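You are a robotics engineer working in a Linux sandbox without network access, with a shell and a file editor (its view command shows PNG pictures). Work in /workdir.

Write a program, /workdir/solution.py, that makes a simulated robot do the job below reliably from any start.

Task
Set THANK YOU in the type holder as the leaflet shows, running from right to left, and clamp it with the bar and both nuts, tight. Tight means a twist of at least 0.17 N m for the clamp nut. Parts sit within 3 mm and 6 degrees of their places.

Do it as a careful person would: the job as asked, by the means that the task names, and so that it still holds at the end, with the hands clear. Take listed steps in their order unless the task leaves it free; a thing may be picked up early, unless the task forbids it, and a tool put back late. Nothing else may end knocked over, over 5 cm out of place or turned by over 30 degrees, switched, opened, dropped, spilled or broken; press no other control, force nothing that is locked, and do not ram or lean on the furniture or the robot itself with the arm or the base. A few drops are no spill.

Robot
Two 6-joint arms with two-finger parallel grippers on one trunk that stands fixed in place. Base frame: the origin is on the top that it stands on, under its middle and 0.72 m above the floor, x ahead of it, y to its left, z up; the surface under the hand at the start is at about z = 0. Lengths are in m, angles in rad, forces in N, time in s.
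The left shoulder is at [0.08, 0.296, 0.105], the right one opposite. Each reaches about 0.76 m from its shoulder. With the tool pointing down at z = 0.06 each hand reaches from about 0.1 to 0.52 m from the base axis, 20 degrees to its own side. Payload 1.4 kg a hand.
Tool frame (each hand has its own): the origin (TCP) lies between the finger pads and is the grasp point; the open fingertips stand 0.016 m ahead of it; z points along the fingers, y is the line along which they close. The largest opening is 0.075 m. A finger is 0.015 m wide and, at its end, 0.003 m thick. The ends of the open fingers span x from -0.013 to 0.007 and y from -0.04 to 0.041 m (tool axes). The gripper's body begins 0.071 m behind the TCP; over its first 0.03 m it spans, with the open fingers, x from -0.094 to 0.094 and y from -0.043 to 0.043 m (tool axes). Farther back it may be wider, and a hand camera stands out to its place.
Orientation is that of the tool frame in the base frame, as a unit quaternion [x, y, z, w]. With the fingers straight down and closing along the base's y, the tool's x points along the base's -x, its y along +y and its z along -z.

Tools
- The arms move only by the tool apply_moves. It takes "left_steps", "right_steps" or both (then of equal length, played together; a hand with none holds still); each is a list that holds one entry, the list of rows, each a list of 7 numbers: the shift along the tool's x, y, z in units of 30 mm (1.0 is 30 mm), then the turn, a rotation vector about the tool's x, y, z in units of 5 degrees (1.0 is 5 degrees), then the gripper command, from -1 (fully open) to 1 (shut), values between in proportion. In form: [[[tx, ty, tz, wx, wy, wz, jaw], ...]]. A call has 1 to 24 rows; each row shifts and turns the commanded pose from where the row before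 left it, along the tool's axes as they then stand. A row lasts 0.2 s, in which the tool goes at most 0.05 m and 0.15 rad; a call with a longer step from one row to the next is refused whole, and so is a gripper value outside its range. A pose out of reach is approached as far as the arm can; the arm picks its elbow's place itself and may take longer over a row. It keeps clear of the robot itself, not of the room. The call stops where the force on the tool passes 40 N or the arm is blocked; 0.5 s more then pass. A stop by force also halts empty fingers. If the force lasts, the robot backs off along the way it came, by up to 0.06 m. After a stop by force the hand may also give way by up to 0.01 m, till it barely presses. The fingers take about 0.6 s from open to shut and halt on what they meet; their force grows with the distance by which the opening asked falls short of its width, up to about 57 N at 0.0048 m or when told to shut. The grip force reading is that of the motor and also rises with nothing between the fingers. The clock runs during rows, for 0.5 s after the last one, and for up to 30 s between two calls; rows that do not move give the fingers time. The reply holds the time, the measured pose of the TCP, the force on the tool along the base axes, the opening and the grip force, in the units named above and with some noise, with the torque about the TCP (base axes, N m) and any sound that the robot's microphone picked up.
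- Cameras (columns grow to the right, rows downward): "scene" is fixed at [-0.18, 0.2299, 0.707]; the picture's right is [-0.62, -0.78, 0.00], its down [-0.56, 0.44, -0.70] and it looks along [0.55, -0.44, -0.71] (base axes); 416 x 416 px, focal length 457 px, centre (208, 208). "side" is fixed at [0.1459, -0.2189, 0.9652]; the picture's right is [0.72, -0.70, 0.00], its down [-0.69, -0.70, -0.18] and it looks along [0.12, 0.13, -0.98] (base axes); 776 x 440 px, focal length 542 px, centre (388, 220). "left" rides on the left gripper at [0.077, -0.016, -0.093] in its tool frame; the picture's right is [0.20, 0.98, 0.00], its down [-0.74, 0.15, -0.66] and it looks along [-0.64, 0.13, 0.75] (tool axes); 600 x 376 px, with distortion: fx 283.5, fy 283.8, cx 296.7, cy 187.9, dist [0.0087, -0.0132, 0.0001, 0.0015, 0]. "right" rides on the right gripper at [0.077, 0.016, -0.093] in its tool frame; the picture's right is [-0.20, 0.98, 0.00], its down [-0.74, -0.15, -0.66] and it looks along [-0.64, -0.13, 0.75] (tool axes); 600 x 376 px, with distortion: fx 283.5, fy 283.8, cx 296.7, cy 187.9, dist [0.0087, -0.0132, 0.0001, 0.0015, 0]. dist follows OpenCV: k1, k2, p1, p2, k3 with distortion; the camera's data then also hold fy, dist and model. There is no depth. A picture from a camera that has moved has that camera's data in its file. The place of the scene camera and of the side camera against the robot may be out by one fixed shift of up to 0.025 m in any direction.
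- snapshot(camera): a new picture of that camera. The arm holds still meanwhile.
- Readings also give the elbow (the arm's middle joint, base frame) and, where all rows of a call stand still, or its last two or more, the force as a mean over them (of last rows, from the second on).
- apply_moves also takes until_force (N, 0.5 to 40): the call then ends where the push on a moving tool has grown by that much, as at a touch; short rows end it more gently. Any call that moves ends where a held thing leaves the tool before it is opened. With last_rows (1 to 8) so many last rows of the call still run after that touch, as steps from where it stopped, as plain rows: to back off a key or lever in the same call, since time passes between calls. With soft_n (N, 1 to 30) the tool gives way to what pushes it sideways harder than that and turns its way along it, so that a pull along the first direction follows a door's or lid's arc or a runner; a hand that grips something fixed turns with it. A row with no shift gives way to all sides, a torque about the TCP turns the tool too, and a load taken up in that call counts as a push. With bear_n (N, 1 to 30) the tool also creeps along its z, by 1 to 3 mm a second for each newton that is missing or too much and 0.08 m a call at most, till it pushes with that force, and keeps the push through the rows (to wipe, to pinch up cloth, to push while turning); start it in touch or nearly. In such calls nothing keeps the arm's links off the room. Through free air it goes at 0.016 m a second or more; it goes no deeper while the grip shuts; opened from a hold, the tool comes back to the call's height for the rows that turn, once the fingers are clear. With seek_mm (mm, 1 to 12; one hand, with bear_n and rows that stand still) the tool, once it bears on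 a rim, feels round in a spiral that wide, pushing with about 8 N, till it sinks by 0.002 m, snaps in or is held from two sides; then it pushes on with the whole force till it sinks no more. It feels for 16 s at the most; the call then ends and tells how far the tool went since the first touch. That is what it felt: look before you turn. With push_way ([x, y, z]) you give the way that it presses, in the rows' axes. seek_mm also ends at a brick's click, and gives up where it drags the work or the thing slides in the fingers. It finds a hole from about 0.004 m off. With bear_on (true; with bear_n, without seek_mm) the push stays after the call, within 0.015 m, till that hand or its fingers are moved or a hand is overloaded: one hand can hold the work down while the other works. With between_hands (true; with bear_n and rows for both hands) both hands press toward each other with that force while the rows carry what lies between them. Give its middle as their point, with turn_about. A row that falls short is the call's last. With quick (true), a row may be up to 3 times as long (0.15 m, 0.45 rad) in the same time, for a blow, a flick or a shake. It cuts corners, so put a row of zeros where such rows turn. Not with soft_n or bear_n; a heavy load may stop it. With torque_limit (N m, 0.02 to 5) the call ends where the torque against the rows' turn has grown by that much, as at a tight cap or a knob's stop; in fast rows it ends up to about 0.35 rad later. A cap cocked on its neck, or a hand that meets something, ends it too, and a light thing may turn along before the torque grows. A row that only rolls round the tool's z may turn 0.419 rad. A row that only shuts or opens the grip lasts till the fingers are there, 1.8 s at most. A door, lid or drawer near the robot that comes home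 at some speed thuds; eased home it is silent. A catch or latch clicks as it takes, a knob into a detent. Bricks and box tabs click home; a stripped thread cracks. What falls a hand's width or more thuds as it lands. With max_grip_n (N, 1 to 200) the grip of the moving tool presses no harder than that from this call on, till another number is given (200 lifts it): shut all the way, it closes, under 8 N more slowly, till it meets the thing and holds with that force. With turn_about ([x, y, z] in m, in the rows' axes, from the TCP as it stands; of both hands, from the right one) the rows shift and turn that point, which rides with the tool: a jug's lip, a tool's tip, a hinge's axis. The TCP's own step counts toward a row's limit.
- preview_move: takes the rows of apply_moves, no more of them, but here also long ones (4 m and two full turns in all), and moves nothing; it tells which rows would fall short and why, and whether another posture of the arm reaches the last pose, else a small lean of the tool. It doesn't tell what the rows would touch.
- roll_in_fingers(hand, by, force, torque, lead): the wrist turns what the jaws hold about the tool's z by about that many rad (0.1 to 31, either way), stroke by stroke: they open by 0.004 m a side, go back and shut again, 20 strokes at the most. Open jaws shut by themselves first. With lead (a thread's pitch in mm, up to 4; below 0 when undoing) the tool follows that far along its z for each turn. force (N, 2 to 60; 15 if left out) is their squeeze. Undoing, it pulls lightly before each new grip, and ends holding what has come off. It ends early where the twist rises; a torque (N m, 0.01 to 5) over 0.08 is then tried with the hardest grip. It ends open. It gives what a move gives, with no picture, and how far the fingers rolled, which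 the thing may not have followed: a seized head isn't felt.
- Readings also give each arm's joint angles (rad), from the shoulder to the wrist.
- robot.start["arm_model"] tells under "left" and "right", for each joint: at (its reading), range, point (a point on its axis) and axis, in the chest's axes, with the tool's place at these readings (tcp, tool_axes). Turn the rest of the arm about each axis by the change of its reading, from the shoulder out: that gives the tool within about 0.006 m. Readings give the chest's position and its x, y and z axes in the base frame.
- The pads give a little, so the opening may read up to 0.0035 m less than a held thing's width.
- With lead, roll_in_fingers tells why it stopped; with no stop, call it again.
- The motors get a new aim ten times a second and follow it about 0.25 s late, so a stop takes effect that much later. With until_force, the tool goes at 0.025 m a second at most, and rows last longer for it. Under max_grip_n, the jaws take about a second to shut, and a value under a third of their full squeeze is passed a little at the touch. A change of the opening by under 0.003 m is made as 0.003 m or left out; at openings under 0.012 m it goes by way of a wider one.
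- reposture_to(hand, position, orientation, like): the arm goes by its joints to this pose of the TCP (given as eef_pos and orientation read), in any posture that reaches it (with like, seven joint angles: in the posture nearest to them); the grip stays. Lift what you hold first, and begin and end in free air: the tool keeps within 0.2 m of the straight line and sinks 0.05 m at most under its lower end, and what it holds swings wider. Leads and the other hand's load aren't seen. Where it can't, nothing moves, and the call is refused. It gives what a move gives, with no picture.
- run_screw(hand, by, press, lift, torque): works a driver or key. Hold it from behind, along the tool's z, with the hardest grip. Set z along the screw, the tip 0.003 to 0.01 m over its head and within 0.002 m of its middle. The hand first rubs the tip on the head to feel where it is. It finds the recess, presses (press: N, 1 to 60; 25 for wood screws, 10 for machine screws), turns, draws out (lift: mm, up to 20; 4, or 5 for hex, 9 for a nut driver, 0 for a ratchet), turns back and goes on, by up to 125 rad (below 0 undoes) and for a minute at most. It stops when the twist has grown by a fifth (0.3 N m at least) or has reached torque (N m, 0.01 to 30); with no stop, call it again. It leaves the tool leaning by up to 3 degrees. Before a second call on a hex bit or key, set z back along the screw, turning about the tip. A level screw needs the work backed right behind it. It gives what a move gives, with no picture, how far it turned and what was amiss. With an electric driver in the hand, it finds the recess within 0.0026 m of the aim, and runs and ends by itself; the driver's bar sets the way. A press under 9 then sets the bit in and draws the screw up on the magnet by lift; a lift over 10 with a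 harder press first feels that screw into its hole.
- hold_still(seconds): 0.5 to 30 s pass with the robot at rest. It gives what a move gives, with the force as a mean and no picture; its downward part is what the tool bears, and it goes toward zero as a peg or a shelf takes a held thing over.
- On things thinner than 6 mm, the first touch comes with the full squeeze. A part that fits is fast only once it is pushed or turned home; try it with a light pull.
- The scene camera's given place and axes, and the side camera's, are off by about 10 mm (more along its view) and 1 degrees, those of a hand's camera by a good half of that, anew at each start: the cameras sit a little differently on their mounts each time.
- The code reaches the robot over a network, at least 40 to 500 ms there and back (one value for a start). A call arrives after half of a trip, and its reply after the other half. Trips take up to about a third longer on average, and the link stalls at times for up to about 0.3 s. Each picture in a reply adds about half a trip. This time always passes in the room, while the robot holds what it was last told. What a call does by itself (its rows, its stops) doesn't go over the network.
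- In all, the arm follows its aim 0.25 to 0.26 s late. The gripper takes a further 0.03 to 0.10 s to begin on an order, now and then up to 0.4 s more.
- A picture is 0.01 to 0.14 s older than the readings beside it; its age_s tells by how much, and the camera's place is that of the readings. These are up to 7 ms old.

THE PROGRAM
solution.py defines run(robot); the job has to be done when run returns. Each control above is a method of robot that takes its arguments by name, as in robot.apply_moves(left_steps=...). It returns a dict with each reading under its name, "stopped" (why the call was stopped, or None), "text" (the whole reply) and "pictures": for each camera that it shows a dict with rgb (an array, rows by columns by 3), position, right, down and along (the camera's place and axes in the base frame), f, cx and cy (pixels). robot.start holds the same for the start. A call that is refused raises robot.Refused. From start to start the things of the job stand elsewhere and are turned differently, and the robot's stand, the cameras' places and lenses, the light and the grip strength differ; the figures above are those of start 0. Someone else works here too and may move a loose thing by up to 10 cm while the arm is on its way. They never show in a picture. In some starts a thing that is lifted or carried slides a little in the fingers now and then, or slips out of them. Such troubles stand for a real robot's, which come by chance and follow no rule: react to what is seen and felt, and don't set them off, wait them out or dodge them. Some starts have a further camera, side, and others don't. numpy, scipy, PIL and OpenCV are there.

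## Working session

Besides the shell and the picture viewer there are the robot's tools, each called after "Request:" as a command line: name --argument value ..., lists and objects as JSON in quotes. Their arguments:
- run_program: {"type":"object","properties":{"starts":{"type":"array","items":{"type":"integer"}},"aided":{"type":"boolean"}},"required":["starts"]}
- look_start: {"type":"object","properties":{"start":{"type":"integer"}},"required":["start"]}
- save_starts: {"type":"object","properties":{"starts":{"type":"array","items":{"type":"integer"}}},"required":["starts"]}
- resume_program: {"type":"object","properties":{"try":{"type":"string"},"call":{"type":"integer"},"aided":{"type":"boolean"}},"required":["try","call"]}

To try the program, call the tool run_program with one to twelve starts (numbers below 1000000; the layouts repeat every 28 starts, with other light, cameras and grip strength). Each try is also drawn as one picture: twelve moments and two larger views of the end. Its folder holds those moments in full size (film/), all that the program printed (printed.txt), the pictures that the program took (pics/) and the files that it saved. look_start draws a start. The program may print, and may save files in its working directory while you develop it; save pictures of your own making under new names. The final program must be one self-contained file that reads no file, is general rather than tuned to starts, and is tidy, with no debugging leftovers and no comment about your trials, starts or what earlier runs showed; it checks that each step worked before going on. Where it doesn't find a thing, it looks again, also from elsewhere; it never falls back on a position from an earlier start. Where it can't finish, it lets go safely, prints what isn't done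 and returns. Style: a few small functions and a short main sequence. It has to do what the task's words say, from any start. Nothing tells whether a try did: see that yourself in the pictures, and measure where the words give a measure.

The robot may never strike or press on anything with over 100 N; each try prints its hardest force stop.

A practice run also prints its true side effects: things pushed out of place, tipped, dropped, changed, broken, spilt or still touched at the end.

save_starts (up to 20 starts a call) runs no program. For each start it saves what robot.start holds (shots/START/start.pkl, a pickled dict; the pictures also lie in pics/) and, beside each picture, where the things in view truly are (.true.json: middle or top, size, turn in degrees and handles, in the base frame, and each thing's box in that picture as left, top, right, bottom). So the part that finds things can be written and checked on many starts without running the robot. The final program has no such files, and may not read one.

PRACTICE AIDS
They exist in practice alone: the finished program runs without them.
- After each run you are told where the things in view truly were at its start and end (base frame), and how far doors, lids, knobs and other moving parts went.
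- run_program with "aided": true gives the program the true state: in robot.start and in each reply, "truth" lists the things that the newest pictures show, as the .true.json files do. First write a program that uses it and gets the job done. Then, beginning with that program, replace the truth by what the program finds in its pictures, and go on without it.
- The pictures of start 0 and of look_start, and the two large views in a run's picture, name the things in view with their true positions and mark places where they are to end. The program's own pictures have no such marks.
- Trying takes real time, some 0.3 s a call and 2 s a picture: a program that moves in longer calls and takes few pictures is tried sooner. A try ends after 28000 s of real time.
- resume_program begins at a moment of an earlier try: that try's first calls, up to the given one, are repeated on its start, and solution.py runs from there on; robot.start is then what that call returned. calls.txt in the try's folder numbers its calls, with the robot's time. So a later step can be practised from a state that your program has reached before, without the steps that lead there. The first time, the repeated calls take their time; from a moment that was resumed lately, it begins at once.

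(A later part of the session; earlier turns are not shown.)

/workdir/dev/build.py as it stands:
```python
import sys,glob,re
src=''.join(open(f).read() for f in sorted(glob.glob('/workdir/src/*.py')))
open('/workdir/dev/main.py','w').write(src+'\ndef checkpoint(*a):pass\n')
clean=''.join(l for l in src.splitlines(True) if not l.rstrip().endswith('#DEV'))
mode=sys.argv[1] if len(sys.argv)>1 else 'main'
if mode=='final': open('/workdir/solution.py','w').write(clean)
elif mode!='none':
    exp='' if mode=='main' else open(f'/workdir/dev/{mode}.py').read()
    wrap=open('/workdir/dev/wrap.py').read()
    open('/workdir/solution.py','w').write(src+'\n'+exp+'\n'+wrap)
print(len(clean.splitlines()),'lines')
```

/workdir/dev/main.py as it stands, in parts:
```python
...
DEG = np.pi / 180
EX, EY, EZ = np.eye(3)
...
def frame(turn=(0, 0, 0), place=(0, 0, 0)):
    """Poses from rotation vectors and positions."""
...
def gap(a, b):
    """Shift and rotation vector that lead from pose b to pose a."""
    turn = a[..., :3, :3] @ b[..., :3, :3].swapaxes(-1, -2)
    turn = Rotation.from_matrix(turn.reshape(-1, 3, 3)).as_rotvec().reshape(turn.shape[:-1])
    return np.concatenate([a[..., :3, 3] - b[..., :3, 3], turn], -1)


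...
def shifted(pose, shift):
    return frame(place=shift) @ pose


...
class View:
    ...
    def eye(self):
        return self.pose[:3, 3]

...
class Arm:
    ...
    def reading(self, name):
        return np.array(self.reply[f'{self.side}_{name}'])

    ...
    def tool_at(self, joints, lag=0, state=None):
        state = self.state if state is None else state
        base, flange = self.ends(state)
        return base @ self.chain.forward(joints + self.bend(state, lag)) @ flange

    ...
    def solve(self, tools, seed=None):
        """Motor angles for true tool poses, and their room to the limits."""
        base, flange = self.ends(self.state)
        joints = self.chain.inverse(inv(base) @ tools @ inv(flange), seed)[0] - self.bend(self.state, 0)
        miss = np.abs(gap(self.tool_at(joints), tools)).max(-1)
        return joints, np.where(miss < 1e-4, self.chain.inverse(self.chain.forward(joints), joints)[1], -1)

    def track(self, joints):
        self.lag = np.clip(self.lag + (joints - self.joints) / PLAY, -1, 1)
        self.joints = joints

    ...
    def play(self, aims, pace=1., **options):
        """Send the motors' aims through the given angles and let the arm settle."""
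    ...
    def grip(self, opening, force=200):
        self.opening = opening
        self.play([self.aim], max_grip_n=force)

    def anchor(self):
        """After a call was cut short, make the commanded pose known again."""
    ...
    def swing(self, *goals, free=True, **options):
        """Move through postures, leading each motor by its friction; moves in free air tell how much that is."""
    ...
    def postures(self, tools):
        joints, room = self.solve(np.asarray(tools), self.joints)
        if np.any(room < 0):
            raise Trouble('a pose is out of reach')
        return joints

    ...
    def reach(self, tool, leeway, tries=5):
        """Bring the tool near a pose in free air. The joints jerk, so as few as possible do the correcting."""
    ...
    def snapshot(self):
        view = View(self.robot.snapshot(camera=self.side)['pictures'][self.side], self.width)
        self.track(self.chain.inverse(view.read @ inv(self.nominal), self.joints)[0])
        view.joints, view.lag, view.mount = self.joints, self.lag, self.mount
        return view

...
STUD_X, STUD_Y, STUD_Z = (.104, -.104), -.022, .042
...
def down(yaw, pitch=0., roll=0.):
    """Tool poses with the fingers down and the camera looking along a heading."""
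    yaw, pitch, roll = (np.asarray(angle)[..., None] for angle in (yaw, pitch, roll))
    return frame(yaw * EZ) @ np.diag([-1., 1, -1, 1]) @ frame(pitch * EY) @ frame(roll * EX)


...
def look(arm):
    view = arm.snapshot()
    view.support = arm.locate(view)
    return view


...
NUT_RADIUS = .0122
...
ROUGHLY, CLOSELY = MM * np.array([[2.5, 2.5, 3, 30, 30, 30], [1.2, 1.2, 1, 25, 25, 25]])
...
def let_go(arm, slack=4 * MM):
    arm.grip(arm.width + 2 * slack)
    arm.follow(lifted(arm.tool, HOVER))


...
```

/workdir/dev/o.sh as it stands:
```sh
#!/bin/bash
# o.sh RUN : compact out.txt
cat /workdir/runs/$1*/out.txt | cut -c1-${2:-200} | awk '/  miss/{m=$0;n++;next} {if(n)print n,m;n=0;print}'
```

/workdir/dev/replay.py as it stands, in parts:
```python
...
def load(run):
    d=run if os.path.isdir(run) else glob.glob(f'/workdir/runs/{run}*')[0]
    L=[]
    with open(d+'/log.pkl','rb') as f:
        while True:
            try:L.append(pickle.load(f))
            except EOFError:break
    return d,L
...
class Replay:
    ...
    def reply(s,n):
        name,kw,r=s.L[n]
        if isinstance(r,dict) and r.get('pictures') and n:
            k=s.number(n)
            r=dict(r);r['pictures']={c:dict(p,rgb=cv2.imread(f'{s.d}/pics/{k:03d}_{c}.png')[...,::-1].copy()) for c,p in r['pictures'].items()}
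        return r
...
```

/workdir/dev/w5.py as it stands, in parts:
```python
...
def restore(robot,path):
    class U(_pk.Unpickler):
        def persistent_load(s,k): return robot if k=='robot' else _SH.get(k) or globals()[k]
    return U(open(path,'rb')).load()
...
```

```bash
cd /workdir && cat dev/truth.py | head -50; python3 dev/truth.py | cut -c1-420; cat dev/data.py dev/replay.py dev/v2.py dev/w5.py dev/w2.py
```

```text
import json,glob,numpy as np,pickle,os
def things(s):
    d={}
    best=[]
    for f in glob.glob(f'/workdir/shots/{s}/pics/*.true.json'):
        for t in json.load(open(f))['things']:
            k=(t['name'],tuple(t['centre']))
            d.setdefault(k,t)
    return list(d.values())
STARTS=sorted(int(os.path.basename(p)) for p in glob.glob('/workdir/shots/*'))
if __name__=='__main__':
    for s in STARTS:
        T=things(s)
        H=[t for t in T if t['name']=='type holder'][0]
        B=[t for t in T if 'board' in t['name']][0]
        a=np.radians(H['yaw']); R=np.array([[np.cos(a),np.sin(a)],[-np.sin(a),np.cos(a)]])
        o=[]
        for t in sorted(T,key=lambda t:t['name']):
            if t is H or t is B: continue
            p=R@(np.array(t['centre'][:2])-H['centre'][:2])*1000
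            n=t['name'].replace('letter ','').replace(' type','').replace('blank spacer','_').replace('clamp ','')
            o.append(f"{n}({p[0]:.0f},{p[1]:.0f},{(t['yaw']-H['yaw']+180)%360-180:.0f}"+(f",T{t['tilt']}" if t['tilt'] else '')+(",off" if t['foot_top_z'][0]<0.004 else '')+")")
        pb=R@(np.array(B['centre'][:2])-H['centre'][:2])*1000
        print(s,H['centre'][:2],H['yaw'],'B',pb.round(),B['yaw'],len(T),' '.join(o))
0 [0.311, -0.113] -45.0 B [ 0. 45.] -45.0 16 _(-162,-95,174,off) _(-239,181,14,T29,off) _(221,45,-146) bar(60,135,-172,T5) nut(-182,136,0) nut(138,132,93) a(170,-42,0) h(-170,17,0) k(-220,18,0) n(129,65,170) o(-170,-42,0) t(265,22,-143) u(-131,76,157) y(265,-59,129)
1 [0.311, -0.113] -45.0 B [ 0. 45.] -45.0 16 _(-190,-141,-86,off) _(-244,183,29,T21,off) _(268,86,3) bar(0,120,0) nut(-182,136,0) nut(138,107,44) a(153,-42,163) h(-170,17,0) k(-220,18,0) n(182,79,45) o(-170,-42,0) t(246,27,-66) u(-136,62,98) y(221,-42,0)
2 [0.29, -0.25] -90.0 B [ 0. 45.] -90.0 16 _(-155,-175,122,off) _(-220,78,0) _(282,99,-12,T90,off) bar(0,120,0) nut(-150,137,-153) nut(204,144,88) a(155,-61,9) h(-160,14,86) k(-220,18,0) n(170,78,0) o(-155,-39,93) t(279,62,-3,off) u(-109,82,54) y(295,-36,82,T90,off)
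3 [0.311, -0.113] -45.0 B [ 0. 45.] -45.0 16 _(-144,-99,74,T90,off) _(-220,77,0) _(227,129,121) bar(0,120,0) nut(-153,183,91,off) nut(110,156,-156) a(153,-27,43) h(-163,-1,152) k(-220,18,0) n(144,81,109) o(-170,-42,0) t(284,78,101,T25,off) u(-120,79,-5) y(294,-76,-103,T90,off)
4 [0.311, -0.113] -45.0 B [ 0. 45.] -45.0 16 _(-152,-200,157,off) _(-220,77,0) _(289,108,135,T90,off) bar(12,199,178,T138,off) nut(-182,136,0) nut(213,98,16) a(170,-42,0) h(-170,17,0) k(-220,18,0) n(136,82,-87) o(-168,-66,-2) t(250,22,8) u(-170,78,0) y(221,-42,0)
5 [0.311, -0.113] -45.0 B [ 0. 45.] -45.0 16 _(-132,-144,-163,off) _(-295,200,159,off) _(242,23,57) bar(13,136,23,T23) nut(-163,186,-63,off) nut(144,166,137) a(161,-59,1) h(-170,17,0) k(-220,18,0) n(170,119,172) o(-148,-30,99) t(284,61,-180,T90,off) u(-149,87,42) y(196,-50,-138)
6 [0.311, -0.184] -45.0 B [ 0. 45.] -45.0 16 _(-192,-88,74,off) _(-221,78,0) _(250,82,107) bar(0,120,0) nut(-182,137,0) nut(163,168,-116) a(170,-42,0) h(-151,8,136) k(-220,18,0) n(146,72,160) o(-170,-42,0) t(263,-27,-33) u(-107,65,24) y(238,-66,12)
7 [0.311, -0.113] -45.0 B [ 0. 45.] -45.0 16 _(-143,-154,-35,off) _(-220,77,0) _(158,15,60) bar(0,120,0) nut(-184,185,9,off) nut(117,154,-54) a(170,-42,0) h(-170,17,0) k(-220,18,0) n(126,72,20) o(-170,-42,0) t(267,17,-141) u(-146,81,89) y(254,-42,137)
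8 [0.311, -0.113] -45.0 B [ 0. 45.] -45.0 16 _(-137,-160,-83,off) _(-248,202,52,off) _(268,-32,-128) bar(9,172,-7,T17,off) nut(-182,136,0) nut(202,115,122) a(179,-67,15) h(-170,17,0) k(-220,18,0) n(183,71,-149) o(-154,-31,27) t(240,36,82) u(-141,85,109) y(221,-42,0)
9 [0.311, -0.113] -45.0 B [ 0. 45.] -45.0 16 _(-194,-135,140,off) _(-258,187,-176,T90,off) _(264,-16,-3) bar(0,120,0) nut(-158,137,-107) nut(106,153,-49) a(170,-42,0) h(-170,17,0) k(-220,18,0) n(183,54,-125) o(-170,-42,0) t(249,23,29) u(-148,57,78) y(266,-59,79)
10 [0.311, -0.113] -45.0 B [ 0. 45.] -45.0 16 _(-132,-92,-16,T25,off) _(-293,186,133,off) _(254,114,-117) bar(0,120,0) nut(-182,136,0) nut(191,174,37,T35,off) a(170,-42,0) h(-170,17,0) k(-220,18,0) n(185,37,-161) o(-171,-57,0) t(220,18,0) u(-153,83,-43) y(221,-42,0)
12 [0.311, -0.113] -45.0 B [ 0. 45.] -45.0 16 _(-127,-97,29,T90,off) _(-220,77,0) _(288,127,-33,T90,off) bar(-9,128,147) nut(-160,132,33) nut(146,175,120,T32,off) a(157,-54,-24) h(-158,-1,-134) k(-220,18,0) n(178,106,-30) o(-170,-42,0) t(220,18,0) u(-146,68,117) y(221,-42,0)
13 [0.311, -0.184] -45.0 B [ 0. 45.] -45.0 16 _(-215,-89,-79,off) _(-221,78,0) _(276,44,176,off) bar(-13,105,-17,T3) nut(-151,173,-28,T41,off) nut(168,175,-96,T32,off) a(177,-18,105) h(-170,18,0) k(-220,18,0) n(167,65,-6) o(-146,-53,163) t(221,37,-59) u(-165,71,-113) y(226,-66,60)
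14 [0.346, -0.148] -45.0 B [ 1. 45.] -45.0 16 _(-190,-101,-155,T90,off) _(-219,78,0) _(256,86,-22) bar(1,120,0) nut(-181,137,0) nut(216,112,-16) a(161,-57,160) h(-161,19,-114) k(-219,17,0) n(126,69,73) o(-170,-42,0) t(265,47,-74) u(-127,66,80) y(198,-57,36)
15 [0.276, -0.219] -45.0 B [-0. 45.] -45.0 16 _(-105,-124,114,off) _(-272,201,-112,off) _(247,157,99) bar(-7,110,-11) nut(-182,136,0) nut(167,126,-78) a(165,-67,-8) h(-170,17,0) k(-220,18,0) n(196,59,-123) o(-170,-42,0) t(286,31,-95,T90,off) u(-154,91,-120) y(235,-56,85)
16 [0.311, -0.113] -45.0 B [ 0. 45.] -45.0 16 _(-107,-200,-67,off) _(-226,197,-140,off) _(260,79,167) bar(0,120,0) nut(-182,136,0) nut(134,131,159) a(170,-42,0) h(-170,17,0) k(-220,18,0) n(194,63,54) o(-170,-42,0) t(282,28,69,T32,off) u(-170,78,0) y(244,-66,18)
17 [0.295, -0.095] -45.0 B [ 0. 45.] -45.0 16 _(-220,-43,0) _(-220,77,0) _(250,97,-67) bar(-21,194,-2,off) nut(-182,137,0) nut(182,138,0) a(159,-26,97) h(-170,17,0) k(-220,18,0) n(203,59,20) o(-149,-59,-110) t(301,93,142,off) u(-114,87,92) y(220,-42,0)
18 [0.311, -0.113] -45.0 B [ 0. 45.] -45.0 16 _(-109,-190,167,off) _(-220,77,0) _(239,143,-36) bar(0,120,0) nut(-208,184,-1,off) nut(113,187,117,off) a(221,-21,0) h(-170,17,0) k(-220,18,0) n(203,66,0) o(-144,-26,6) t(244,29,36) u(-144,103,-45) y(262,-47,-135)
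19 [0.311, -0.113] -45.0 B [ 0. 45.] -45.0 16 _(-161,-160,169,off) _(-220,77,0) _(251,165,105) bar(45,158,17,T13,off) nut(-160,132,19) nut(149,142,-110) a(170,-42,0) h(-150,1,-63) k(-220,18,0) n(99,75,-49) o(-143,-69,-67) t(227,59,-81) u(-151,90,-45) y(221,-42,0)
20 [0.311, -0.113] -45.0 B [ 0. 45.] -45.0 16 _(-151,-91,-7,T27,off) _(-220,77,0) _(225,136,-180) bar(29,166,-15,T19,off) nut(-182,136,0) nut(154,141,64) a(170,-42,0) h(-170,17,0) k(-220,18,0) n(111,70,113) o(-170,-42,0) t(251,30,-49) u(-170,78,0) y(221,-42,0)
21 [0.311, -0.113] -45.0 B [ 0. 45.] -45.0 16 _(-117,-97,-116,T90,off) _(-220,77,0) _(280,178,103,off) bar(0,120,0) nut(-184,187,135,off) nut(198,177,78,T29,off) a(170,-42,0) h(-170,17,0) k(-220,18,0) n(170,77,0) o(-170,-42,0) t(247,59,-61) u(-170,78,0) y(221,-42,0)
22 [0.311, -0.113] -45.0 B [ 0. 45.] -45.0 16 _(-218,-88,-17,T35,off) _(-220,77,0) _(259,21,-108) bar(-16,147,-12,T3) nut(-182,136,0) nut(213,185,179,off) a(170,-42,0) h(-144,-2,172) k(-220,18,0) n(182,33,-86) o(-170,-42,0) t(220,18,0) u(-170,78,0) y(241,-63,-144)
23 [0.311, -0.113] -45.0 B [ 0. 45.] -45.0 16 _(-141,-91,-154,T37,off) _(-220,77,0) _(250,23,-1) bar(0,120,0) nut(-198,190,177,off) nut(169,189,-58,off) a(155,-18,-103) h(-170,17,0) k(-220,18,0) n(185,54,-142) o(-170,-42,0) t(220,18,0) u(-120,81,91) y(224,-56,-115)
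24 [0.311, -0.113] -45.0 B [ 0. 45.] -45.0 16 _(-124,-120,-172,off) _(-220,77,0) _(263,134,-166) bar(0,120,0) nut(-182,188,-77,off) nut(107,143,98) a(153,-38,25) h(-170,17,0) k(-220,18,0) n(200,59,51) o(-170,-42,0) t(220,18,0) u(-134,66,-105) y(267,-37,169)
25 [0.311, -0.101] -46.0 B [-0. 45.] -46.0 16 _(-130,-218,114,off) _(-221,75,0) _(286,142,23,off) bar(0,120,0) nut(-183,135,0) nut(177,129,52) a(170,-42,0) h(-166,5,82) k(-220,15,0) n(181,58,-138) o(-142,-65,-108) t(284,-36,66,off) u(-110,81,96) y(220,-41,0)
26 [0.311, -0.113] -45.0 B [ 0. 45.] -45.0 16 _(-180,-135,39,off) _(-238,194,68,off) _(231,152,52) bar(16,177,0,T29,off) nut(-160,130,-118) nut(117,116,0) a(185,-23,90) h(-151,2,-92) k(-220,18,0) n(133,71,-117) o(-170,-42,0) t(281,-8,79,T31,off) u(-152,88,-75) y(240,-54,-177)
27 [0.276, -0.219] -45.0 B [-0. 45.] -45.0 16 _(-179,-95,-102,T90,off) _(-220,77,0) _(263,116,155) bar(46,163,-4) nut(-166,173,9,T41,off) nut(117,185,-140,off) a(170,-42,0) h(-170,17,0) k(-220,18,0) n(148,49,-95) o(-170,-42,0) t(234,33,132) u(-145,88,33) y(220,-43,0)
28 [0.311, -0.113] -45.0 B [ 0. 45.] -45.0 16 _(-162,-95,174,off) _(-239,181,14,T29,off) _(221,45,-146) bar(60,135,-172,T5) nut(-182,136,0) nut(138,132,93) a(170,-42,0) h(-170,17,0) k(-220,18,0) n(129,65,170) o(-170,-42,0) t(265,22,-143) u(-131,76,157) y(265,-59,129)
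29 [0.311, -0.113] -45.0 B [ 0. 45.] -45.0 16 _(-190,-141,-86,off) _(-244,183,29,T21,off) _(268,86,3) bar(0,120,0) nut(-182,136,0) nut(138,107,44) a(153,-42,163) h(-170,17,0) k(-220,18,0) n(182,79,45) o(-170,-42,0) t(246,27,-66) u(-136,62,98) y(221,-42,0)
39 [0.311, -0.113] -45.0 B [ 0. 45.] -45.0 16 _(-110,-74,-64) _(-220,77,0) _(223,110,-117) bar(18,161,-10,T22,off) nut(-182,136,0) nut(126,187,-14,off) a(170,-42,0) h(-170,17,0) k(-220,18,0) n(196,69,-90) o(-170,-42,0) t(220,18,0) u(-146,71,51) y(221,-42,0)
from replay import *
from main import *
from montage import montage
import truth,time
def survey(run):
    R=Replay(run);poses,mount,state,base=pickle.load(open(R.d+'/poses.pkl','rb'))
    views=[View(R.reply(n)['pictures']['right']) for n,e in enumerate(R.L) if e[0]=='snapshot']
    for v,p in zip(views,poses):v.pose=p;v.mount=mount
    return views
def truepose(s):
    T=truth.things(s);H=[t for t in T if t['name']=='type holder'][0];W=inv(frame(H['yaw']*DEG*EZ,[*H['centre'][:2],0]))
    return [(t['name'].replace('letter ','').replace(' type','').replace('blank ','').replace('clamp ',''),W@frame(t['yaw']*DEG*EZ,t['centre']),t) for t in T if 'holder' not in t['name'] and 'board' not in t['name']]
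RUNS=['011_start0','011_start2']+[f'012_start{s}' for s in (4,5,12,13,15,23,26,27)]
def crop(v,p,r=.03,models=(),size=400):
    u=v.project(p);k=r*v.focal[0]/np.linalg.norm(v.eye-p);sc=size/2/k
    M=np.array([[sc,0,size/2-u[0]*sc],[0,sc,size/2-u[1]*sc]]);im=cv2.warpAffine(v.rgb[...,::-1].copy(),M,(size,size),flags=cv2.INTER_CUBIC)
    im=(255*(im/255)**.7).astype(np.uint8)
    for P in models:
        if isinstance(P,Part):P=carry(P.pose,P.shape.edges[P.shape.shown(P.pose,v),0])
        for w in (v.project(P)-u)*sc+size/2: cv2.circle(im,tuple((w*16).astype(int)),14,(0,0,255),-1,cv2.LINE_AA,4)
    return im
def armof(run):
    R=Replay(run);poses,mount,state,base=pickle.load(open(R.d+'/poses.pkl','rb'));A=Arm(R,'right',inv(base));A.state=state;A.mount=mount;return A
def tilt(p):return np.degrees(np.arccos(np.clip(p[2,2],-1,1)))
import pickle,cv2,numpy as np,sys,glob,os
sys.path.insert(0,'/workdir/dev')
def load(run):
    d=run if os.path.isdir(run) else glob.glob(f'/workdir/runs/{run}*')[0]
    L=[]
    with open(d+'/log.pkl','rb') as f:
        while True:
            try:L.append(pickle.load(f))
            except EOFError:break
    return d,L
class Refused(Exception):pass
class End(BaseException):pass
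class Replay:
    Refused=Refused
    def __init__(s,run):
        s.d,s.L=load(run);s.start=s.L[0][2];s.n=0
    def number(s,n):
        if not hasattr(s,'_no') or callable(s._no):
            ks=sorted({int(os.path.basename(f).split('_')[0]) for f in glob.glob(s.d+'/pics/*.png')})
            s._no=dict(zip([i for i,e in enumerate(s.L) if isinstance(e[2],dict) and e[2].get('pictures')],ks))
        return s._no[n]
    def reply(s,n):
        name,kw,r=s.L[n]
        if isinstance(r,dict) and r.get('pictures') and n:
            k=s.number(n)
            r=dict(r);r['pictures']={c:dict(p,rgb=cv2.imread(f'{s.d}/pics/{k:03d}_{c}.png')[...,::-1].copy()) for c,p in r['pictures'].items()}
        return r
    def __getattr__(s,name):
        def call(**kw):
            s.n+=1
            if s.n>=len(s.L):raise End()
            if s.L[s.n][0]!=name: print('DIVERGED at',s.n,name,s.L[s.n][0]);raise End()
            r=s.reply(s.n)
            if isinstance(r,str):raise Refused(r)
            return r
        return call
def draw(view,models,scale=1,im=None,col=(0,0,255),solids=()):
    if im is None: im=cv2.resize(view.rgb[...,::-1].copy(),None,fx=scale,fy=scale,interpolation=cv2.INTER_CUBIC)
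    for P in models:
        if P.ndim==3:P=P[:,0]
        P=P[view.sees(P,solids)]
        for u in (view.project(P)+.5)*scale-.5: cv2.circle(im,tuple((u*16).astype(int)),10,col,-1,cv2.LINE_AA,4)
    return im
np.set_printoptions(suppress=True,linewidth=200,precision=2)
from data import *
ims=[]
for run in [RUNS[int(i)] for i in sys.argv[1:]]:
    views=survey(run);t0=time.time();fixed=[HOLDER,*RESTS,*STUDS];T=truepose(int(run.split('start')[1]));A=armof(run)
    busy=clutter(views,fixed);lf=find_leaflet(busy)
    mask=np.all([s.distance(CELLS)>m for s,m in zip([lf]+furniture(A)[1:],(.008,.008,-1))],0)&(np.linalg.norm((CELLS-carry(A.base,A.chain.points)[0])[...,:2],axis=-1)>.06)
    bar=find_bar(busy*mask,views,fixed);tb=[e for e in T if e[0]=='bar'][0]
    print(run,'leaf',lf.corners[:,0].mean().round(3),'bar',(bar.middle-tb[1][:3,3])*1000,round(tilt(bar.pose)),tb[2]['tilt'],round(bar.score),round(bar.support,2),round(time.time()-t0,1))
    busy=clutter(views,fixed+bar.solids)*mask
    P=peaks(busy,.07);seen=set();false=[];true=[]
    for c in P:
        d=[np.linalg.norm((c-p[:3,3])[:2]) if n!='bar' else 1 for n,p,t in T];k=np.argmin(d);n,p,t=T[k]
        vs=nearest_views(views,c,fixed+bar.solids)
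        if not vs: print('   ',n,round(d[k]*1000),'no views');continue
        parts=recognise(c,vs,fixed+bar.solids);b=parts[0];e=(b.middle-p[:3,3])*1000
        if d[k]>.018 or k in seen: false.append(f'{b.shape.name}:{b.score:.0f}/{b.support:.2f}@{c[0]:.2f},{c[1]:.2f}');continue
        seen.add(k);true.append((round(b.support,2),round(b.score)))
        ya=lambda M:np.degrees(np.arctan2(M[1,0],M[0,0]));dy=(ya(b.pose)-ya(p)+180)%360-180
        other=[q for q in parts if (q.shape.name in('nut','spacer'))!=(b.shape.name in('nut','spacer')) or (q.shape is not b.shape and b.shape.name in('nut','spacer')) or np.linalg.norm(gap(q.pose,b.pose)[3:])>.4 and b.shape is not NUT][0]
        ok=b.shape.name.lower()==n and np.linalg.norm(e)<2.5 and abs(tilt(b.pose)-t['tilt'])<6 and (n=='nut' or t['tilt']>80 or abs(dy)<5)
        if not ok or b.score-other.score<.2*b.score:
            print('   ','ok ' if ok else 'BAD',n,'peak',round(d[k]*1000),len(vs),'->',b.shape.name,e,'tilt',round(tilt(b.pose)),t['tilt'],'dy',round(dy),'score',round(b.score),round(b.support,2),'next',other.shape.name,round(other.score),round(tilt(other.pose)))
            if not ok: ims+=[crop(v,b.middle,.025,[b],200) for v in (vs*4)[:4]]
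    print('   time',round(time.time()-t0,1),'missed',[T[k][0] for k in range(len(T)) if k not in seen and T[k][0]!='bar'],'false',false,'weakest',[(float(a),b) for a,b in sorted(true)[:2]])
if ims:montage(ims,8,1,f'../tmp/m{sys.argv[1]}.png')
from data import *
import io,contextlib
_pk=pickle;_SH={s.name:s for s in [*LETTERS.values(),UNREAD,SPACER,NUT,BAR]}
def restore(robot,path):
    class U(_pk.Unpickler):
        def persistent_load(s,k): return robot if k=='robot' else _SH.get(k) or globals()[k]
    return U(open(path,'rb')).load()
if __name__=='__main__':
  R=Replay('015_start7');bench=restore(R,R.d+'/state_barheld.pkl');arm=bench.arm
  grip,goal=pickle.load(open(R.d+'/grip.pkl','rb'));ims=[]
  for n in (44,52,61,114):
    v=View(R.reply(n)['pictures']['right'],.0054);v.pose=v.mount=arm.mount
    c=carry(inv(grip),[[.05*np.sign(grip[0,0]),0,.01]])[0]
    ims.append(crop(v,c,.016,[],300))
  ims.append(crop(v,c,.016,[Part(BAR,inv(grip))],300))
  views=survey('011_start2')
  for x in (.104,-.104,.05):
    c=np.array([x,.12,.022]);vs=nearest_views(views,c,[],1);ims+=[crop(vs[0],c,.016,m,300) for m in ([],[Part(BAR,frame(place=[0,.12,.018]))])]
  montage(ims[:8]+ims[9:],5,1,'../tmp/m.png')
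from data import *
A=armof('012_start5')
print(len(FINGER_SKIN),len(BODY_SKIN))
t=time.time();R=Relief([MAT,HOLDER,*RESTS,*STUDS]+furniture(A));print('relief',time.time()-t)
for sh in (SPACER,LETTERS['T'],LETTERS['O'],NUT,BAR):
    t=time.time();T,W,C=grips_of(sh);ok=fit_for_work(sh,T,.001);print(sh.name,len(T),ok.sum(),round(time.time()-t,2))
    if sh is SPACER or sh is LETTERS['T']:
        for g,c in sorted(zip(T[ok],C[ok]),key=lambda e:e[1]+2*np.linalg.norm(e[0][:2,2]))[:6]:print('  ',g[:3,0],g[:3,3]*1000,round(c,2))
sh=SPACER;t=time.time()
S=[Stop(A,sh,frame(y*DEG*EZ)@r,np.array([0,.07,MAT_Z]),R) for r in sh.rests[:2] for y in range(0,360,30)];print(time.time()-t)
T,W,C=grips_of(sh);fin=np.where(fit_for_work(sh,T,.001),effort(A,frame(place=[.06,-.0026,.021])@T,W,Relief(furniture(A))),np.inf)
o=weigh_stops(S,fin,C);print(np.array([s.rest for s in S]),np.isfinite(fin).sum(),np.isfinite(o).mean())
```

View /workdir/start0/pics/000_side.png

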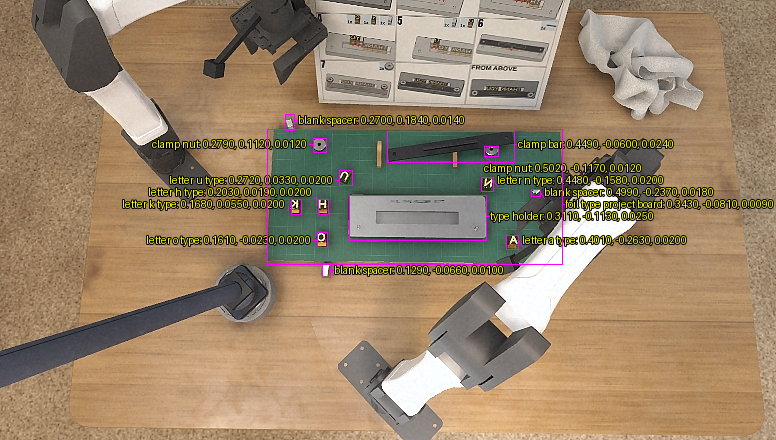

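```bash
cd /workdir && dev/o.sh 024 260 | tail -32; tail -5 runs/024_start7/calls.txt | cut -c1-200; head -3 runs/024_start7/calls.txt | cut -c1-200; wc -l runs/024_start7/calls.txt; ls runs/024_start7
```

```text
1 [76]   miss [-0.87  0.27 -0.55  0.12  0.09  0.01]
[79] 8 nut [104.03 -21.98  35.09] 0.61 (0.023, array(13.5)) torque 0.1 lag 0.9359571273957801 miss [ 0.03 -0.3   0.43] [5.2 0.8 1.2] []
1 [84]   miss [ 0.16  0.61  0.34 -0.03 -0.14  0.11]
[87] 9 nut [104.13 -22.1   34.85] 0.66 (0.0232, array(11.9)) torque 0.06 lag 0.4428956574575038 miss [-1.53  0.52  0.27] [ 5.2 -1.6  0. ] []
2 [93]   miss [-0.13  0.18  0.13  0.26 -0.14  0.08]
[96] 10 nut [104.03 -22.11  33.82] 0.66 (0.023, array(9.5)) torque 0.15 lag 0.8188299187047852 miss [-2.79  2.14  1.22] [5.7 0.  1.7] []
1 [101]   miss [-0.27  0.76  0.69  0.2  -0.08  0.11]
[104] 11 nut [104.04 -22.02  33.71] 0.64 (0.023, array(14.4)) torque 0.14 lag 0.8983692558348201 miss [-3.06  2.36  0.44] [ 5.6 -0.4  0.4] []
1 [109]   miss [ 0.2   0.58  0.32  0.12 -0.19  0.04]
[112] 12 nut [104.06 -22.17  34.11] 0.68 (0.023, array(10.3)) torque 0.2 lag 1.3389473793219737 miss [-0.8   0.69  0.12] [5.4 0.9 0.5] []
5 [121]   miss [ 0.11 -0.36 -1.07  0.02 -0.14  0.18]
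[125] 13 nut [104.19 -22.02  33.87] 0.64 (0.023, array(13.9)) torque 0.16 lag 0.7743723516802926 miss [-2.82  2.48  1.93] [ 6.1 -0.3  1.1] []
4 [133]   miss [ 0.01  0.2  -0.34  0.06  0.14  0.06]
[136] 14 nut [104.09 -22.09  33.9 ] 0.67 (0.023, array(13.8)) torque 0.16 lag 0.9650338073626811 miss [-1.73  0.64  0.83] [6.2 1.9 1.9] []
5 [145]   miss [-0.02 -0.18  0.59  0.14 -0.12  0.21]
[148] 15 nut [104.05 -22.07  33.81] 0.66 (0.023, array(10.9)) torque 0.15 lag 0.9089691952642786 miss [-2.46  1.54  1.15] [ 6.  -0.3  0.9] []
3 [155]   miss [ 0.18  0.89  0.58  0.34 -0.23 -0.16]
[158] 16 nut [104.03 -22.05  33.81] 0.65 (0.023, array(13.6)) torque 0.16 lag 0.7319498285767344 miss [-3.27  2.13  1.07] [ 6.  -0.3  0.9] []
5 [167]   miss [ 0.1   0.2  -1.   -0.21 -0.04 -0.02]
Traceback (most recent call last):
  File "solution.py", line 1398, in run
    try: _run(lg)
         ~~~~^^^^
  File "solution.py", line 1358, in run
    fw=ring(yaws,z-.0005,z-.001);arm.swing(*fw[1:],free=False)
                                 ~~~~~~~~~^^^^^^^^^^^^^^^^^^^^
  File "solution.py", line 530, in swing
    self.play(aims, **options)
    ~~~~~~~~~^^^^^^^^^^^^^^^^^
  File "solution.py", line 501, in play
    raise Trouble(cut)
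<run_path>.Trouble: stopped in row 7 (right hand): the held thing left the tool; the commanded pose is now the measured one
693 1328.7 s apply_moves
694 1330.4 s apply_moves
695 1332.1 s apply_moves
696 1334.0 s apply_moves
697 1336.5 s apply_moves
1 1.2 s reposture_to
2 4.7 s apply_moves
3 5.6 s reposture_to
697 runs/024_start7/calls.txt
calls.txt
film
film.png
log.pkl
out.txt
pics
printed.txt
solution.py
```

```bash
cd /workdir && cat > dev/exp3.py <<'EOF'
def run(robot):
    bench=restore(robot,'/workdir/runs/022_start7/state_nutheld.pkl');arm=bench.arm
    arm.reply=robot.start;arm.track(np.delete(arm.reading('joint angles'),2));arm.adrift=True;arm.aim=arm.joints
    z=.034;wide=2*NUT_RADIUS+.009;arm.opening=wide;print(arm.width)
    joints, room = arm.solve(shifted(down(np.arange(0, 360, 15) * DEG), [.104, STUD_Y, z + .018]))
    joints = joints[room > .15];joints=joints[np.argsort(joints[:, 5])]
    arm.swing(*joints[::-1][:8]);look(arm)
    arm.reach(arm.tool_at(joints[-8]),CLOSELY);arm.grip(0)
    print('gripped',arm.width,arm.reading('grip_force'),arm.reading('wrist_torque'),arm.reading('ft_force'))
    t0=arm.tool
    for k in range(16):
        arm.play([arm.aim+.7*DEG*np.eye(6)[5]]);tq=arm.reading('wrist_torque')
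        print('tight',tq,arm.joints[5]/DEG,(arm.aim-arm.joints)[5]/DEG,arm.reading('ft_force'),gap(arm.tool,t0)*np.repeat([1000,57.3],3),arm.reply['text'][-80:] if 'crack' in arm.reply['text'] else '')
        if abs(tq[2])>.42:break
    let_go(arm);look(arm)
EOF
python3 dev/build.py exp3
```

```text
1329 lines
```

Request:
resume_program --try "024_start7" --call 624

```text
start 7: the program ran to its end; ended at 1188 s after 23 calls; force stops 0; side effects: none; picture: runs/025_start7/film.png
truly, at the start (base frame, m): type holder middle [0.311, -0.113, 0.025], turned -45.0 degrees; blank spacer middle [0.101, -0.121, 0.01], turned -80.0 degrees; letter t type middle [0.512, -0.29, 0.02], turned 174.0 degrees; letter h type middle [0.203, 0.019, 0.02], turned -45.0 degrees; letter a type middle [0.401, -0.263, 0.02], turned -45.0 degrees; letter n type middle [0.451, -0.151, 0.02], turned -25.0 degrees; letter k type middle [0.168, 0.055, 0.02], turned -45.0 degrees; blank spacer middle [0.21, 0.097, 0.018], turned -45.0 degrees; letter y type middle [0.461, -0.322, 0.02], turned 92.0 degrees; letter o type middle [0.161, -0.023, 0.02], turned -45.0 degrees; letter u type middle [0.265, 0.048, 0.02], turned 44.0 degrees; blank spacer middle [0.433, -0.214, 0.018], turned 15.0 degrees; clamp bar middle [0.396, -0.028, 0.024], turned -45.0 degrees; clamp nut middle [0.312, 0.148, 0.004], turned -36.0 degrees; clamp nut middle [0.503, -0.087, 0.012], turned -99.0 degrees; foil type project board middle [0.343, -0.081, 0.009], turned -45.0 degrees
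truly, at the end (base frame, m): type holder middle [0.312, -0.113, 0.025], turned -45.0 degrees; blank spacer middle [0.3, -0.105, 0.03], turned -45.0 degrees; letter t type middle [0.351, -0.155, 0.032], turned -45.0 degrees; letter h type middle [0.341, -0.145, 0.032], turned -45.0 degrees; letter a type middle [0.33, -0.135, 0.032], turned -45.0 degrees; letter n type middle [0.319, -0.124, 0.032], turned -45.0 degrees; letter k type middle [0.309, -0.114, 0.032], turned -45.0 degrees; blank spacer middle [0.262, -0.067, 0.03], turned -44.0 degrees; letter y type middle [0.292, -0.097, 0.032], turned -45.0 degrees; letter o type middle [0.281, -0.086, 0.032], turned -45.0 degrees; letter u type middle [0.271, -0.076, 0.032], turned -45.0 degrees; blank spacer middle [0.359, -0.164, 0.03], turned -45.0 degrees; clamp bar middle [0.296, -0.128, 0.036], turned -45.0 degrees; clamp nut middle [0.312, 0.148, 0.004], turned -36.0 degrees; clamp nut middle [0.37, -0.202, 0.038], turned -73.0 degrees; foil type project board middle [0.343, -0.081, 0.009], turned -45.0 degrees
Traceback (most recent call last):
  File "solution.py", line 1382, in run
    try: _run(lg)
         ~~~~^^^^
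  File "solution.py", line 1353, in run
    let_go(arm);look(arm)
    ~~~~~~^^^^^
  File "solution.py", line 1208, in let_go
    arm.grip(arm.width + 2 * slack)
    ~~~~~~~~^^^^^^^^^^^^^^^^^^^^^^^
  File "solution.py", line 506, in grip
    self.play([self.aim], max_grip_n=force)
    ~~~~~~~~~^^^^^^^^^^^^^^^^^^^^^^^^^^^^^^
  File "solution.py", line 501, in play
    raise Trouble(cut)
<run_path>.Trouble: right hand out of reach, approached as far as the arm can
real 87 cpu 1 | <run_path>.Trouble: right hand out of reach, approached as far as the arm can
```

```bash
cd /workdir && dev/o.sh 025 260 | head -32; python3 - <<'EOF'
import sys;sys.path.insert(0,'dev')
from replay import *
d,L=load('025_start7')
for e in L[-3:]:print(e[0],e[2]['text'] if isinstance(e[2],dict) else e[2])
EOF
```

```text
[0] 0.0329
2 [5]   miss [-0.18  0.76 -0.23  0.41  0.49  0.09]
[6] gripped 0.0227 58.0 [-0.24 -0.05 -0.08] [3.9 2.4 0. ]
[7] tight [-0.1   0.05  0.03] 0.0 0.31785727618741494 [7.1 2.5 0. ] [-0.    0.    0.    0.    0.    0.01] 
[8] tight [-0.25 -0.09  0.09] 0.11459155902616465 0.9032657171612501 [3.9 1.8 0.1] [-0.07  0.04  0.    0.    0.01 -0.09] 
[9] tight [-0.04 -0.06  0.16] 0.17188733853924698 1.545969937648168 [2.8 0.1 1.3] [ 0.04  0.35  0.26  0.06 -0.02 -0.15] 
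[10] tight [-0.02 -0.06  0.24] 0.40107045659157625 2.0167868195958385 [ 4.6  0.  -0.1] [-0.25  0.14  0.   -0.    0.   -0.38] 
[11] tight [0.15 0.02 0.22] 0.8021409131831525 2.3157163630042623 [ 5.1  0.3 -0.6] [-0.51  0.3   0.01 -0.01  0.   -0.78] 
[12] tight [-0.04  0.    0.26] 1.604281826366305 2.21357544982111 [7.5 1.8 0.3] [-0.45  0.31  0.02 -0.01  0.01 -1.7 ] 
[13] tight [0.15 0.12 0.28] 2.4064227395494577 2.111434536637957 [ 5.3 -0.3  0.2] [-0.66  0.46  0.01 -0.1  -0.14 -2.48] 
[14] tight [0.16 0.09 0.2 ] 2.6929016371148693 2.5249556390725463 [7.2 1.3 0. ] [-0.71  0.51  0.01 -0.1  -0.14 -2.79] 
[15] tight [0.11 0.01 0.26] 3.3804509912718568 2.5374062849155585 [7.8 1.8 0.3] [-0.56  0.5   0.02 -0.1  -0.13 -3.59] 
[16] tight [0.15 0.1  0.29] 4.125296124941927 2.492561151245489 [ 5.8  0.5 -0.3] [-0.74  0.66  0.01 -0.16 -0.23 -4.33] 
[17] tight [ 0.03 -0.01  0.28] 4.698253920072751 2.6196033561146645 [ 4.1  0.  -0.7] [-0.51  0.6   0.02 -0.16 -0.23 -5.02] 
[18] tight [0.14 0.09 0.27] 5.328507494716656 2.6893497814707583 [ 5.5  0.2 -0.1] [-0.9   0.88  0.02 -0.16 -0.23 -5.65] 
[19] tight [0.1  0.   0.27] 5.901465289847478 2.816391986339935 [ 4.  -0.1 -0.5] [-1.25  1.13  0.02 -0.17 -0.22 -6.22] 
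[20] tight [ 0.09 -0.02  0.27] 6.474423084978302 2.9434341912091107 [ 5.3 -0.2 -0.7] [-1.32  1.23  0.01 -0.22 -0.33 -6.8 ] 
[21] tight [ 0.16 -0.01  0.31] 7.104676659622208 3.0131806165652044 [ 4. -2.  0.] [-1.4   1.37  0.02 -0.22 -0.32 -7.49] 
[22] tight [0.22 0.01 0.3 ] 8.021409131831525 2.796448144355886 [ 5.4 -0.3  0.2] [-1.95  1.79  0.02 -0.22 -0.32 -8.4 ] 
Traceback (most recent call last):
  File "solution.py", line 1382, in run
    try: _run(lg)
         ~~~~^^^^
  File "solution.py", line 1353, in run
    let_go(arm);look(arm)
    ~~~~~~^^^^^
  File "solution.py", line 1208, in let_go
    arm.grip(arm.width + 2 * slack)
    ~~~~~~~~^^^^^^^^^^^^^^^^^^^^^^^
  File "solution.py", line 506, in grip
    self.play([self.aim], max_grip_n=force)
    ~~~~~~~~~^^^^^^^^^^^^^^^^^^^^^^^^^^^^^^
apply_moves time_s: 1185.2
left_eef_pos: [0.0973, 0.4983, 0.1414]
left_orientation: [-0.655, 0.756, 0.002, -0.005]
left_ft_force: [1.8, 4.3, 2.0]
left_mean force: [1.51, 4.29, 1.67]
left_wrist_torque: [0.06, 0.0, 0.04]
left_gripper_width: 0.0751
left_grip_force: 0.0
left_joint angles: [-1.386, -0.094, 0.0, 1.852, 1.389, 1.581, 0.042]
left_elbow: [0.059, 0.2949, 0.368]
right_eef_pos: [0.3705, -0.2016, 0.0509]
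right_orientation: [-0.083, 0.997, -0.002, -0.009]
right_ft_force: [4.0, -2.0, 0.0]
right_mean force: [3.64, -0.8, -0.09]
right_wrist_torque: [0.16, -0.01, 0.31]
right_gripper_width: 0.0224
right_grip_force: 58.0
right_joint angles: [0.29, 0.419, 0.0, 1.616, 1.124, 1.571, 0.124]
right_elbow: [0.1819, -0.264, 0.346]
right joints allow a turn about the tool's z of: [1.92, -2.269]
chest position: [-0.0001, 0.0001, 0.1051]
chest axes: [[1.0, 0.0, 0.0], [0.0, 1.0, 0.0], [0.0, 0.0, 1.0]]
apply_moves time_s: 1186.6
left_eef_pos: [0.0973, 0.4983, 0.1414]
left_orientation: [-0.655, 0.756, 0.002, -0.005]
left_ft_force: [1.2, 4.1, 2.1]
left_mean force: [1.56, 4.32, 1.97]
left_wrist_torque: [0.05, -0.05, 0.04]
left_gripper_width: 0.0751
left_grip_force: 0.1
left_joint angles: [-1.386, -0.094, 0.0, 1.852, 1.389, 1.581, 0.042]
left_elbow: [0.059, 0.2949, 0.368]
right_eef_pos: [0.3703, -0.2013, 0.0509]
right_orientation: [-0.075, 0.997, -0.002, -0.008]
right_ft_force: [5.4, -0.3, 0.2]
right_mean force: [4.93, -0.8, -0.39]
right_wrist_torque: [0.22, 0.01, 0.3]
right_gripper_width: 0.0224
right_grip_force: 58.0
right_joint angles: [0.29, 0.419, 0.0, 1.616, 1.124, 1.571, 0.14]
right_elbow: [0.1819, -0.264, 0.346]
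right joints allow a turn about the tool's z of: [1.92, -2.269]
chest position: [-0.0001, 0.0001, 0.1051]
chest axes: [[1.0, 0.0, 0.0], [0.0, 1.0, 0.0], [0.0, 0.0, 1.0]]
apply_moves time_s: 1188.2
left_eef_pos: [0.0973, 0.4983, 0.1414]
left_orientation: [-0.655, 0.756, 0.002, -0.005]
left_ft_force: [1.2, 3.6, 1.9]
left_mean force: [1.35, 4.03, 1.91]
left_wrist_torque: [0.05, -0.08, 0.05]
left_gripper_width: 0.0751
left_grip_force: 0.1
left_joint angles: [-1.386, -0.094, 0.0, 1.852, 1.389, 1.581, 0.042]
left_elbow: [0.059, 0.2949, 0.368]
right_eef_pos: [0.3702, -0.2021, 0.0508]
right_orientation: [-0.076, 0.997, -0.004, -0.009]
right_ft_force: [-0.5, -0.5, 0.2]
right_mean force: [-0.98, -0.45, -0.54]
right_wrist_torque: [-0.03, 0.0, 0.02]
right_gripper_width: 0.0305
right_grip_force: 0.1
right_joint angles: [0.29, 0.421, 0.0, 1.614, 1.126, 1.574, 0.138]
right_elbow: [0.1819, -0.264, 0.346]
right hand out of reach, approached as far as the arm can: row 1 (row 1: the arm can't take that pose from this posture; short by 0.0 m and 0.052 rad)
right joints allow a turn about the tool's z of: [1.92, -2.269]
chest position: [-0.0001, 0.0001, 0.1051]
chest axes: [[1.0, 0.0, 0.0], [0.0, 1.0, 0.0], [0.0, 0.0, 1.0]]
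```

```bash
cd /workdir && cat > dev/exp3.py <<'EOF'
def nutyaw(robot):
    r=robot.snapshot(camera='right');t=[t for t in r['truth'] if 'nut' in t['name'] and t['centre'][2]>.03]
    return t
def run(robot):
    bench=restore(robot,'/workdir/runs/022_start7/state_nutheld.pkl');arm=bench.arm
    arm.reply=robot.start;arm.track(np.delete(arm.reading('joint angles'),2));arm.adrift=True;arm.aim=arm.joints
    z=.034;wide=2*NUT_RADIUS+.009;arm.opening=wide;print(arm.width);print(nutyaw(robot))
    joints, room = arm.solve(shifted(down(np.arange(0, 360, 15) * DEG), [.104, STUD_Y, z + .018]))
    joints = joints[room > .15];joints=joints[np.argsort(joints[:, 5])]
    arm.swing(*joints[::-1][:8]);look(arm)
    arm.reach(arm.tool_at(joints[-8]),CLOSELY);arm.grip(0)
    print('gripped',arm.width,arm.reading('grip_force'),arm.reading('wrist_torque'),arm.reading('ft_force'))
    t0=arm.tool;q0=arm.aim-joints[-8]
    for k in range(1,25):
        q=arm.postures(shifted(frame(-2*k*DEG*EZ)@shifted(arm.tool_at(joints[-8]),[-.104,-STUD_Y,0]),[.104,STUD_Y,0]))
        arm.play([q+q0]);tq=arm.reading('wrist_torque')
        print('tight',tq,arm.joints[5]/DEG,(arm.aim-arm.joints)[5]/DEG,arm.reading('ft_force'),gap(arm.tool,t0)*np.repeat([1000,57.3],3),[t['yaw'] for t in nutyaw(robot)],[k for k in arm.reply if 'sound' in k])
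        if abs(tq[2])>.55:break
    arm.aim=arm.joints;arm.adrift=True;arm.anchor()
    let_go(arm);look(arm);print(nutyaw(robot))
EOF
python3 dev/build.py exp3
```

```text
1329 lines
```

Request:
resume_program --try "024_start7" --call 624 --aided true

```text
start 7: the program ran to its end; ended at 1218 s after 64 calls; force stops 0; side effects: none; picture: runs/026_start7/film.png
truly, at the start (base frame, m): type holder middle [0.311, -0.113, 0.025], turned -45.0 degrees; blank spacer middle [0.101, -0.121, 0.01], turned -80.0 degrees; letter t type middle [0.512, -0.29, 0.02], turned 174.0 degrees; letter h type middle [0.203, 0.019, 0.02], turned -45.0 degrees; letter a type middle [0.401, -0.263, 0.02], turned -45.0 degrees; letter n type middle [0.451, -0.151, 0.02], turned -25.0 degrees; letter k type middle [0.168, 0.055, 0.02], turned -45.0 degrees; blank spacer middle [0.21, 0.097, 0.018], turned -45.0 degrees; letter y type middle [0.461, -0.322, 0.02], turned 92.0 degrees; letter o type middle [0.161, -0.023, 0.02], turned -45.0 degrees; letter u type middle [0.265, 0.048, 0.02], turned 44.0 degrees; blank spacer middle [0.433, -0.214, 0.018], turned 15.0 degrees; clamp bar middle [0.396, -0.028, 0.024], turned -45.0 degrees; clamp nut middle [0.312, 0.148, 0.004], turned -36.0 degrees; clamp nut middle [0.503, -0.087, 0.012], turned -99.0 degrees; foil type project board middle [0.343, -0.081, 0.009], turned -45.0 degrees
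truly, at the end (base frame, m): type holder middle [0.312, -0.113, 0.025], turned -45.0 degrees; blank spacer middle [0.301, -0.105, 0.03], turned -45.0 degrees; letter t type middle [0.351, -0.155, 0.032], turned -45.0 degrees; letter h type middle [0.341, -0.145, 0.032], turned -45.0 degrees; letter a type middle [0.33, -0.135, 0.032], turned -45.0 degrees; letter n type middle [0.32, -0.124, 0.032], turned -45.0 degrees; letter k type middle [0.309, -0.113, 0.032], turned -45.0 degrees; blank spacer middle [0.262, -0.067, 0.03], turned -45.0 degrees; letter y type middle [0.292, -0.096, 0.032], turned -45.0 degrees; letter o type middle [0.282, -0.086, 0.032], turned -45.0 degrees; letter u type middle [0.271, -0.075, 0.032], turned -45.0 degrees; blank spacer middle [0.359, -0.163, 0.03], turned -45.0 degrees; clamp bar middle [0.296, -0.128, 0.036], turned -45.0 degrees; clamp nut middle [0.312, 0.148, 0.004], turned -36.0 degrees; clamp nut middle [0.37, -0.202, 0.038], turned -86.0 degrees; foil type project board middle [0.343, -0.081, 0.009], turned -45.0 degrees
real 148 cpu 1 | [64] [{'name': 'clamp nut', 'centre': [0.37, -0.202, 0.038], 'size': [0.024, 0.024, 0.008], 'yaw': -86.0, 'tilt': 0, 'foot_top_z': [0.034, 0.042]}]
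```

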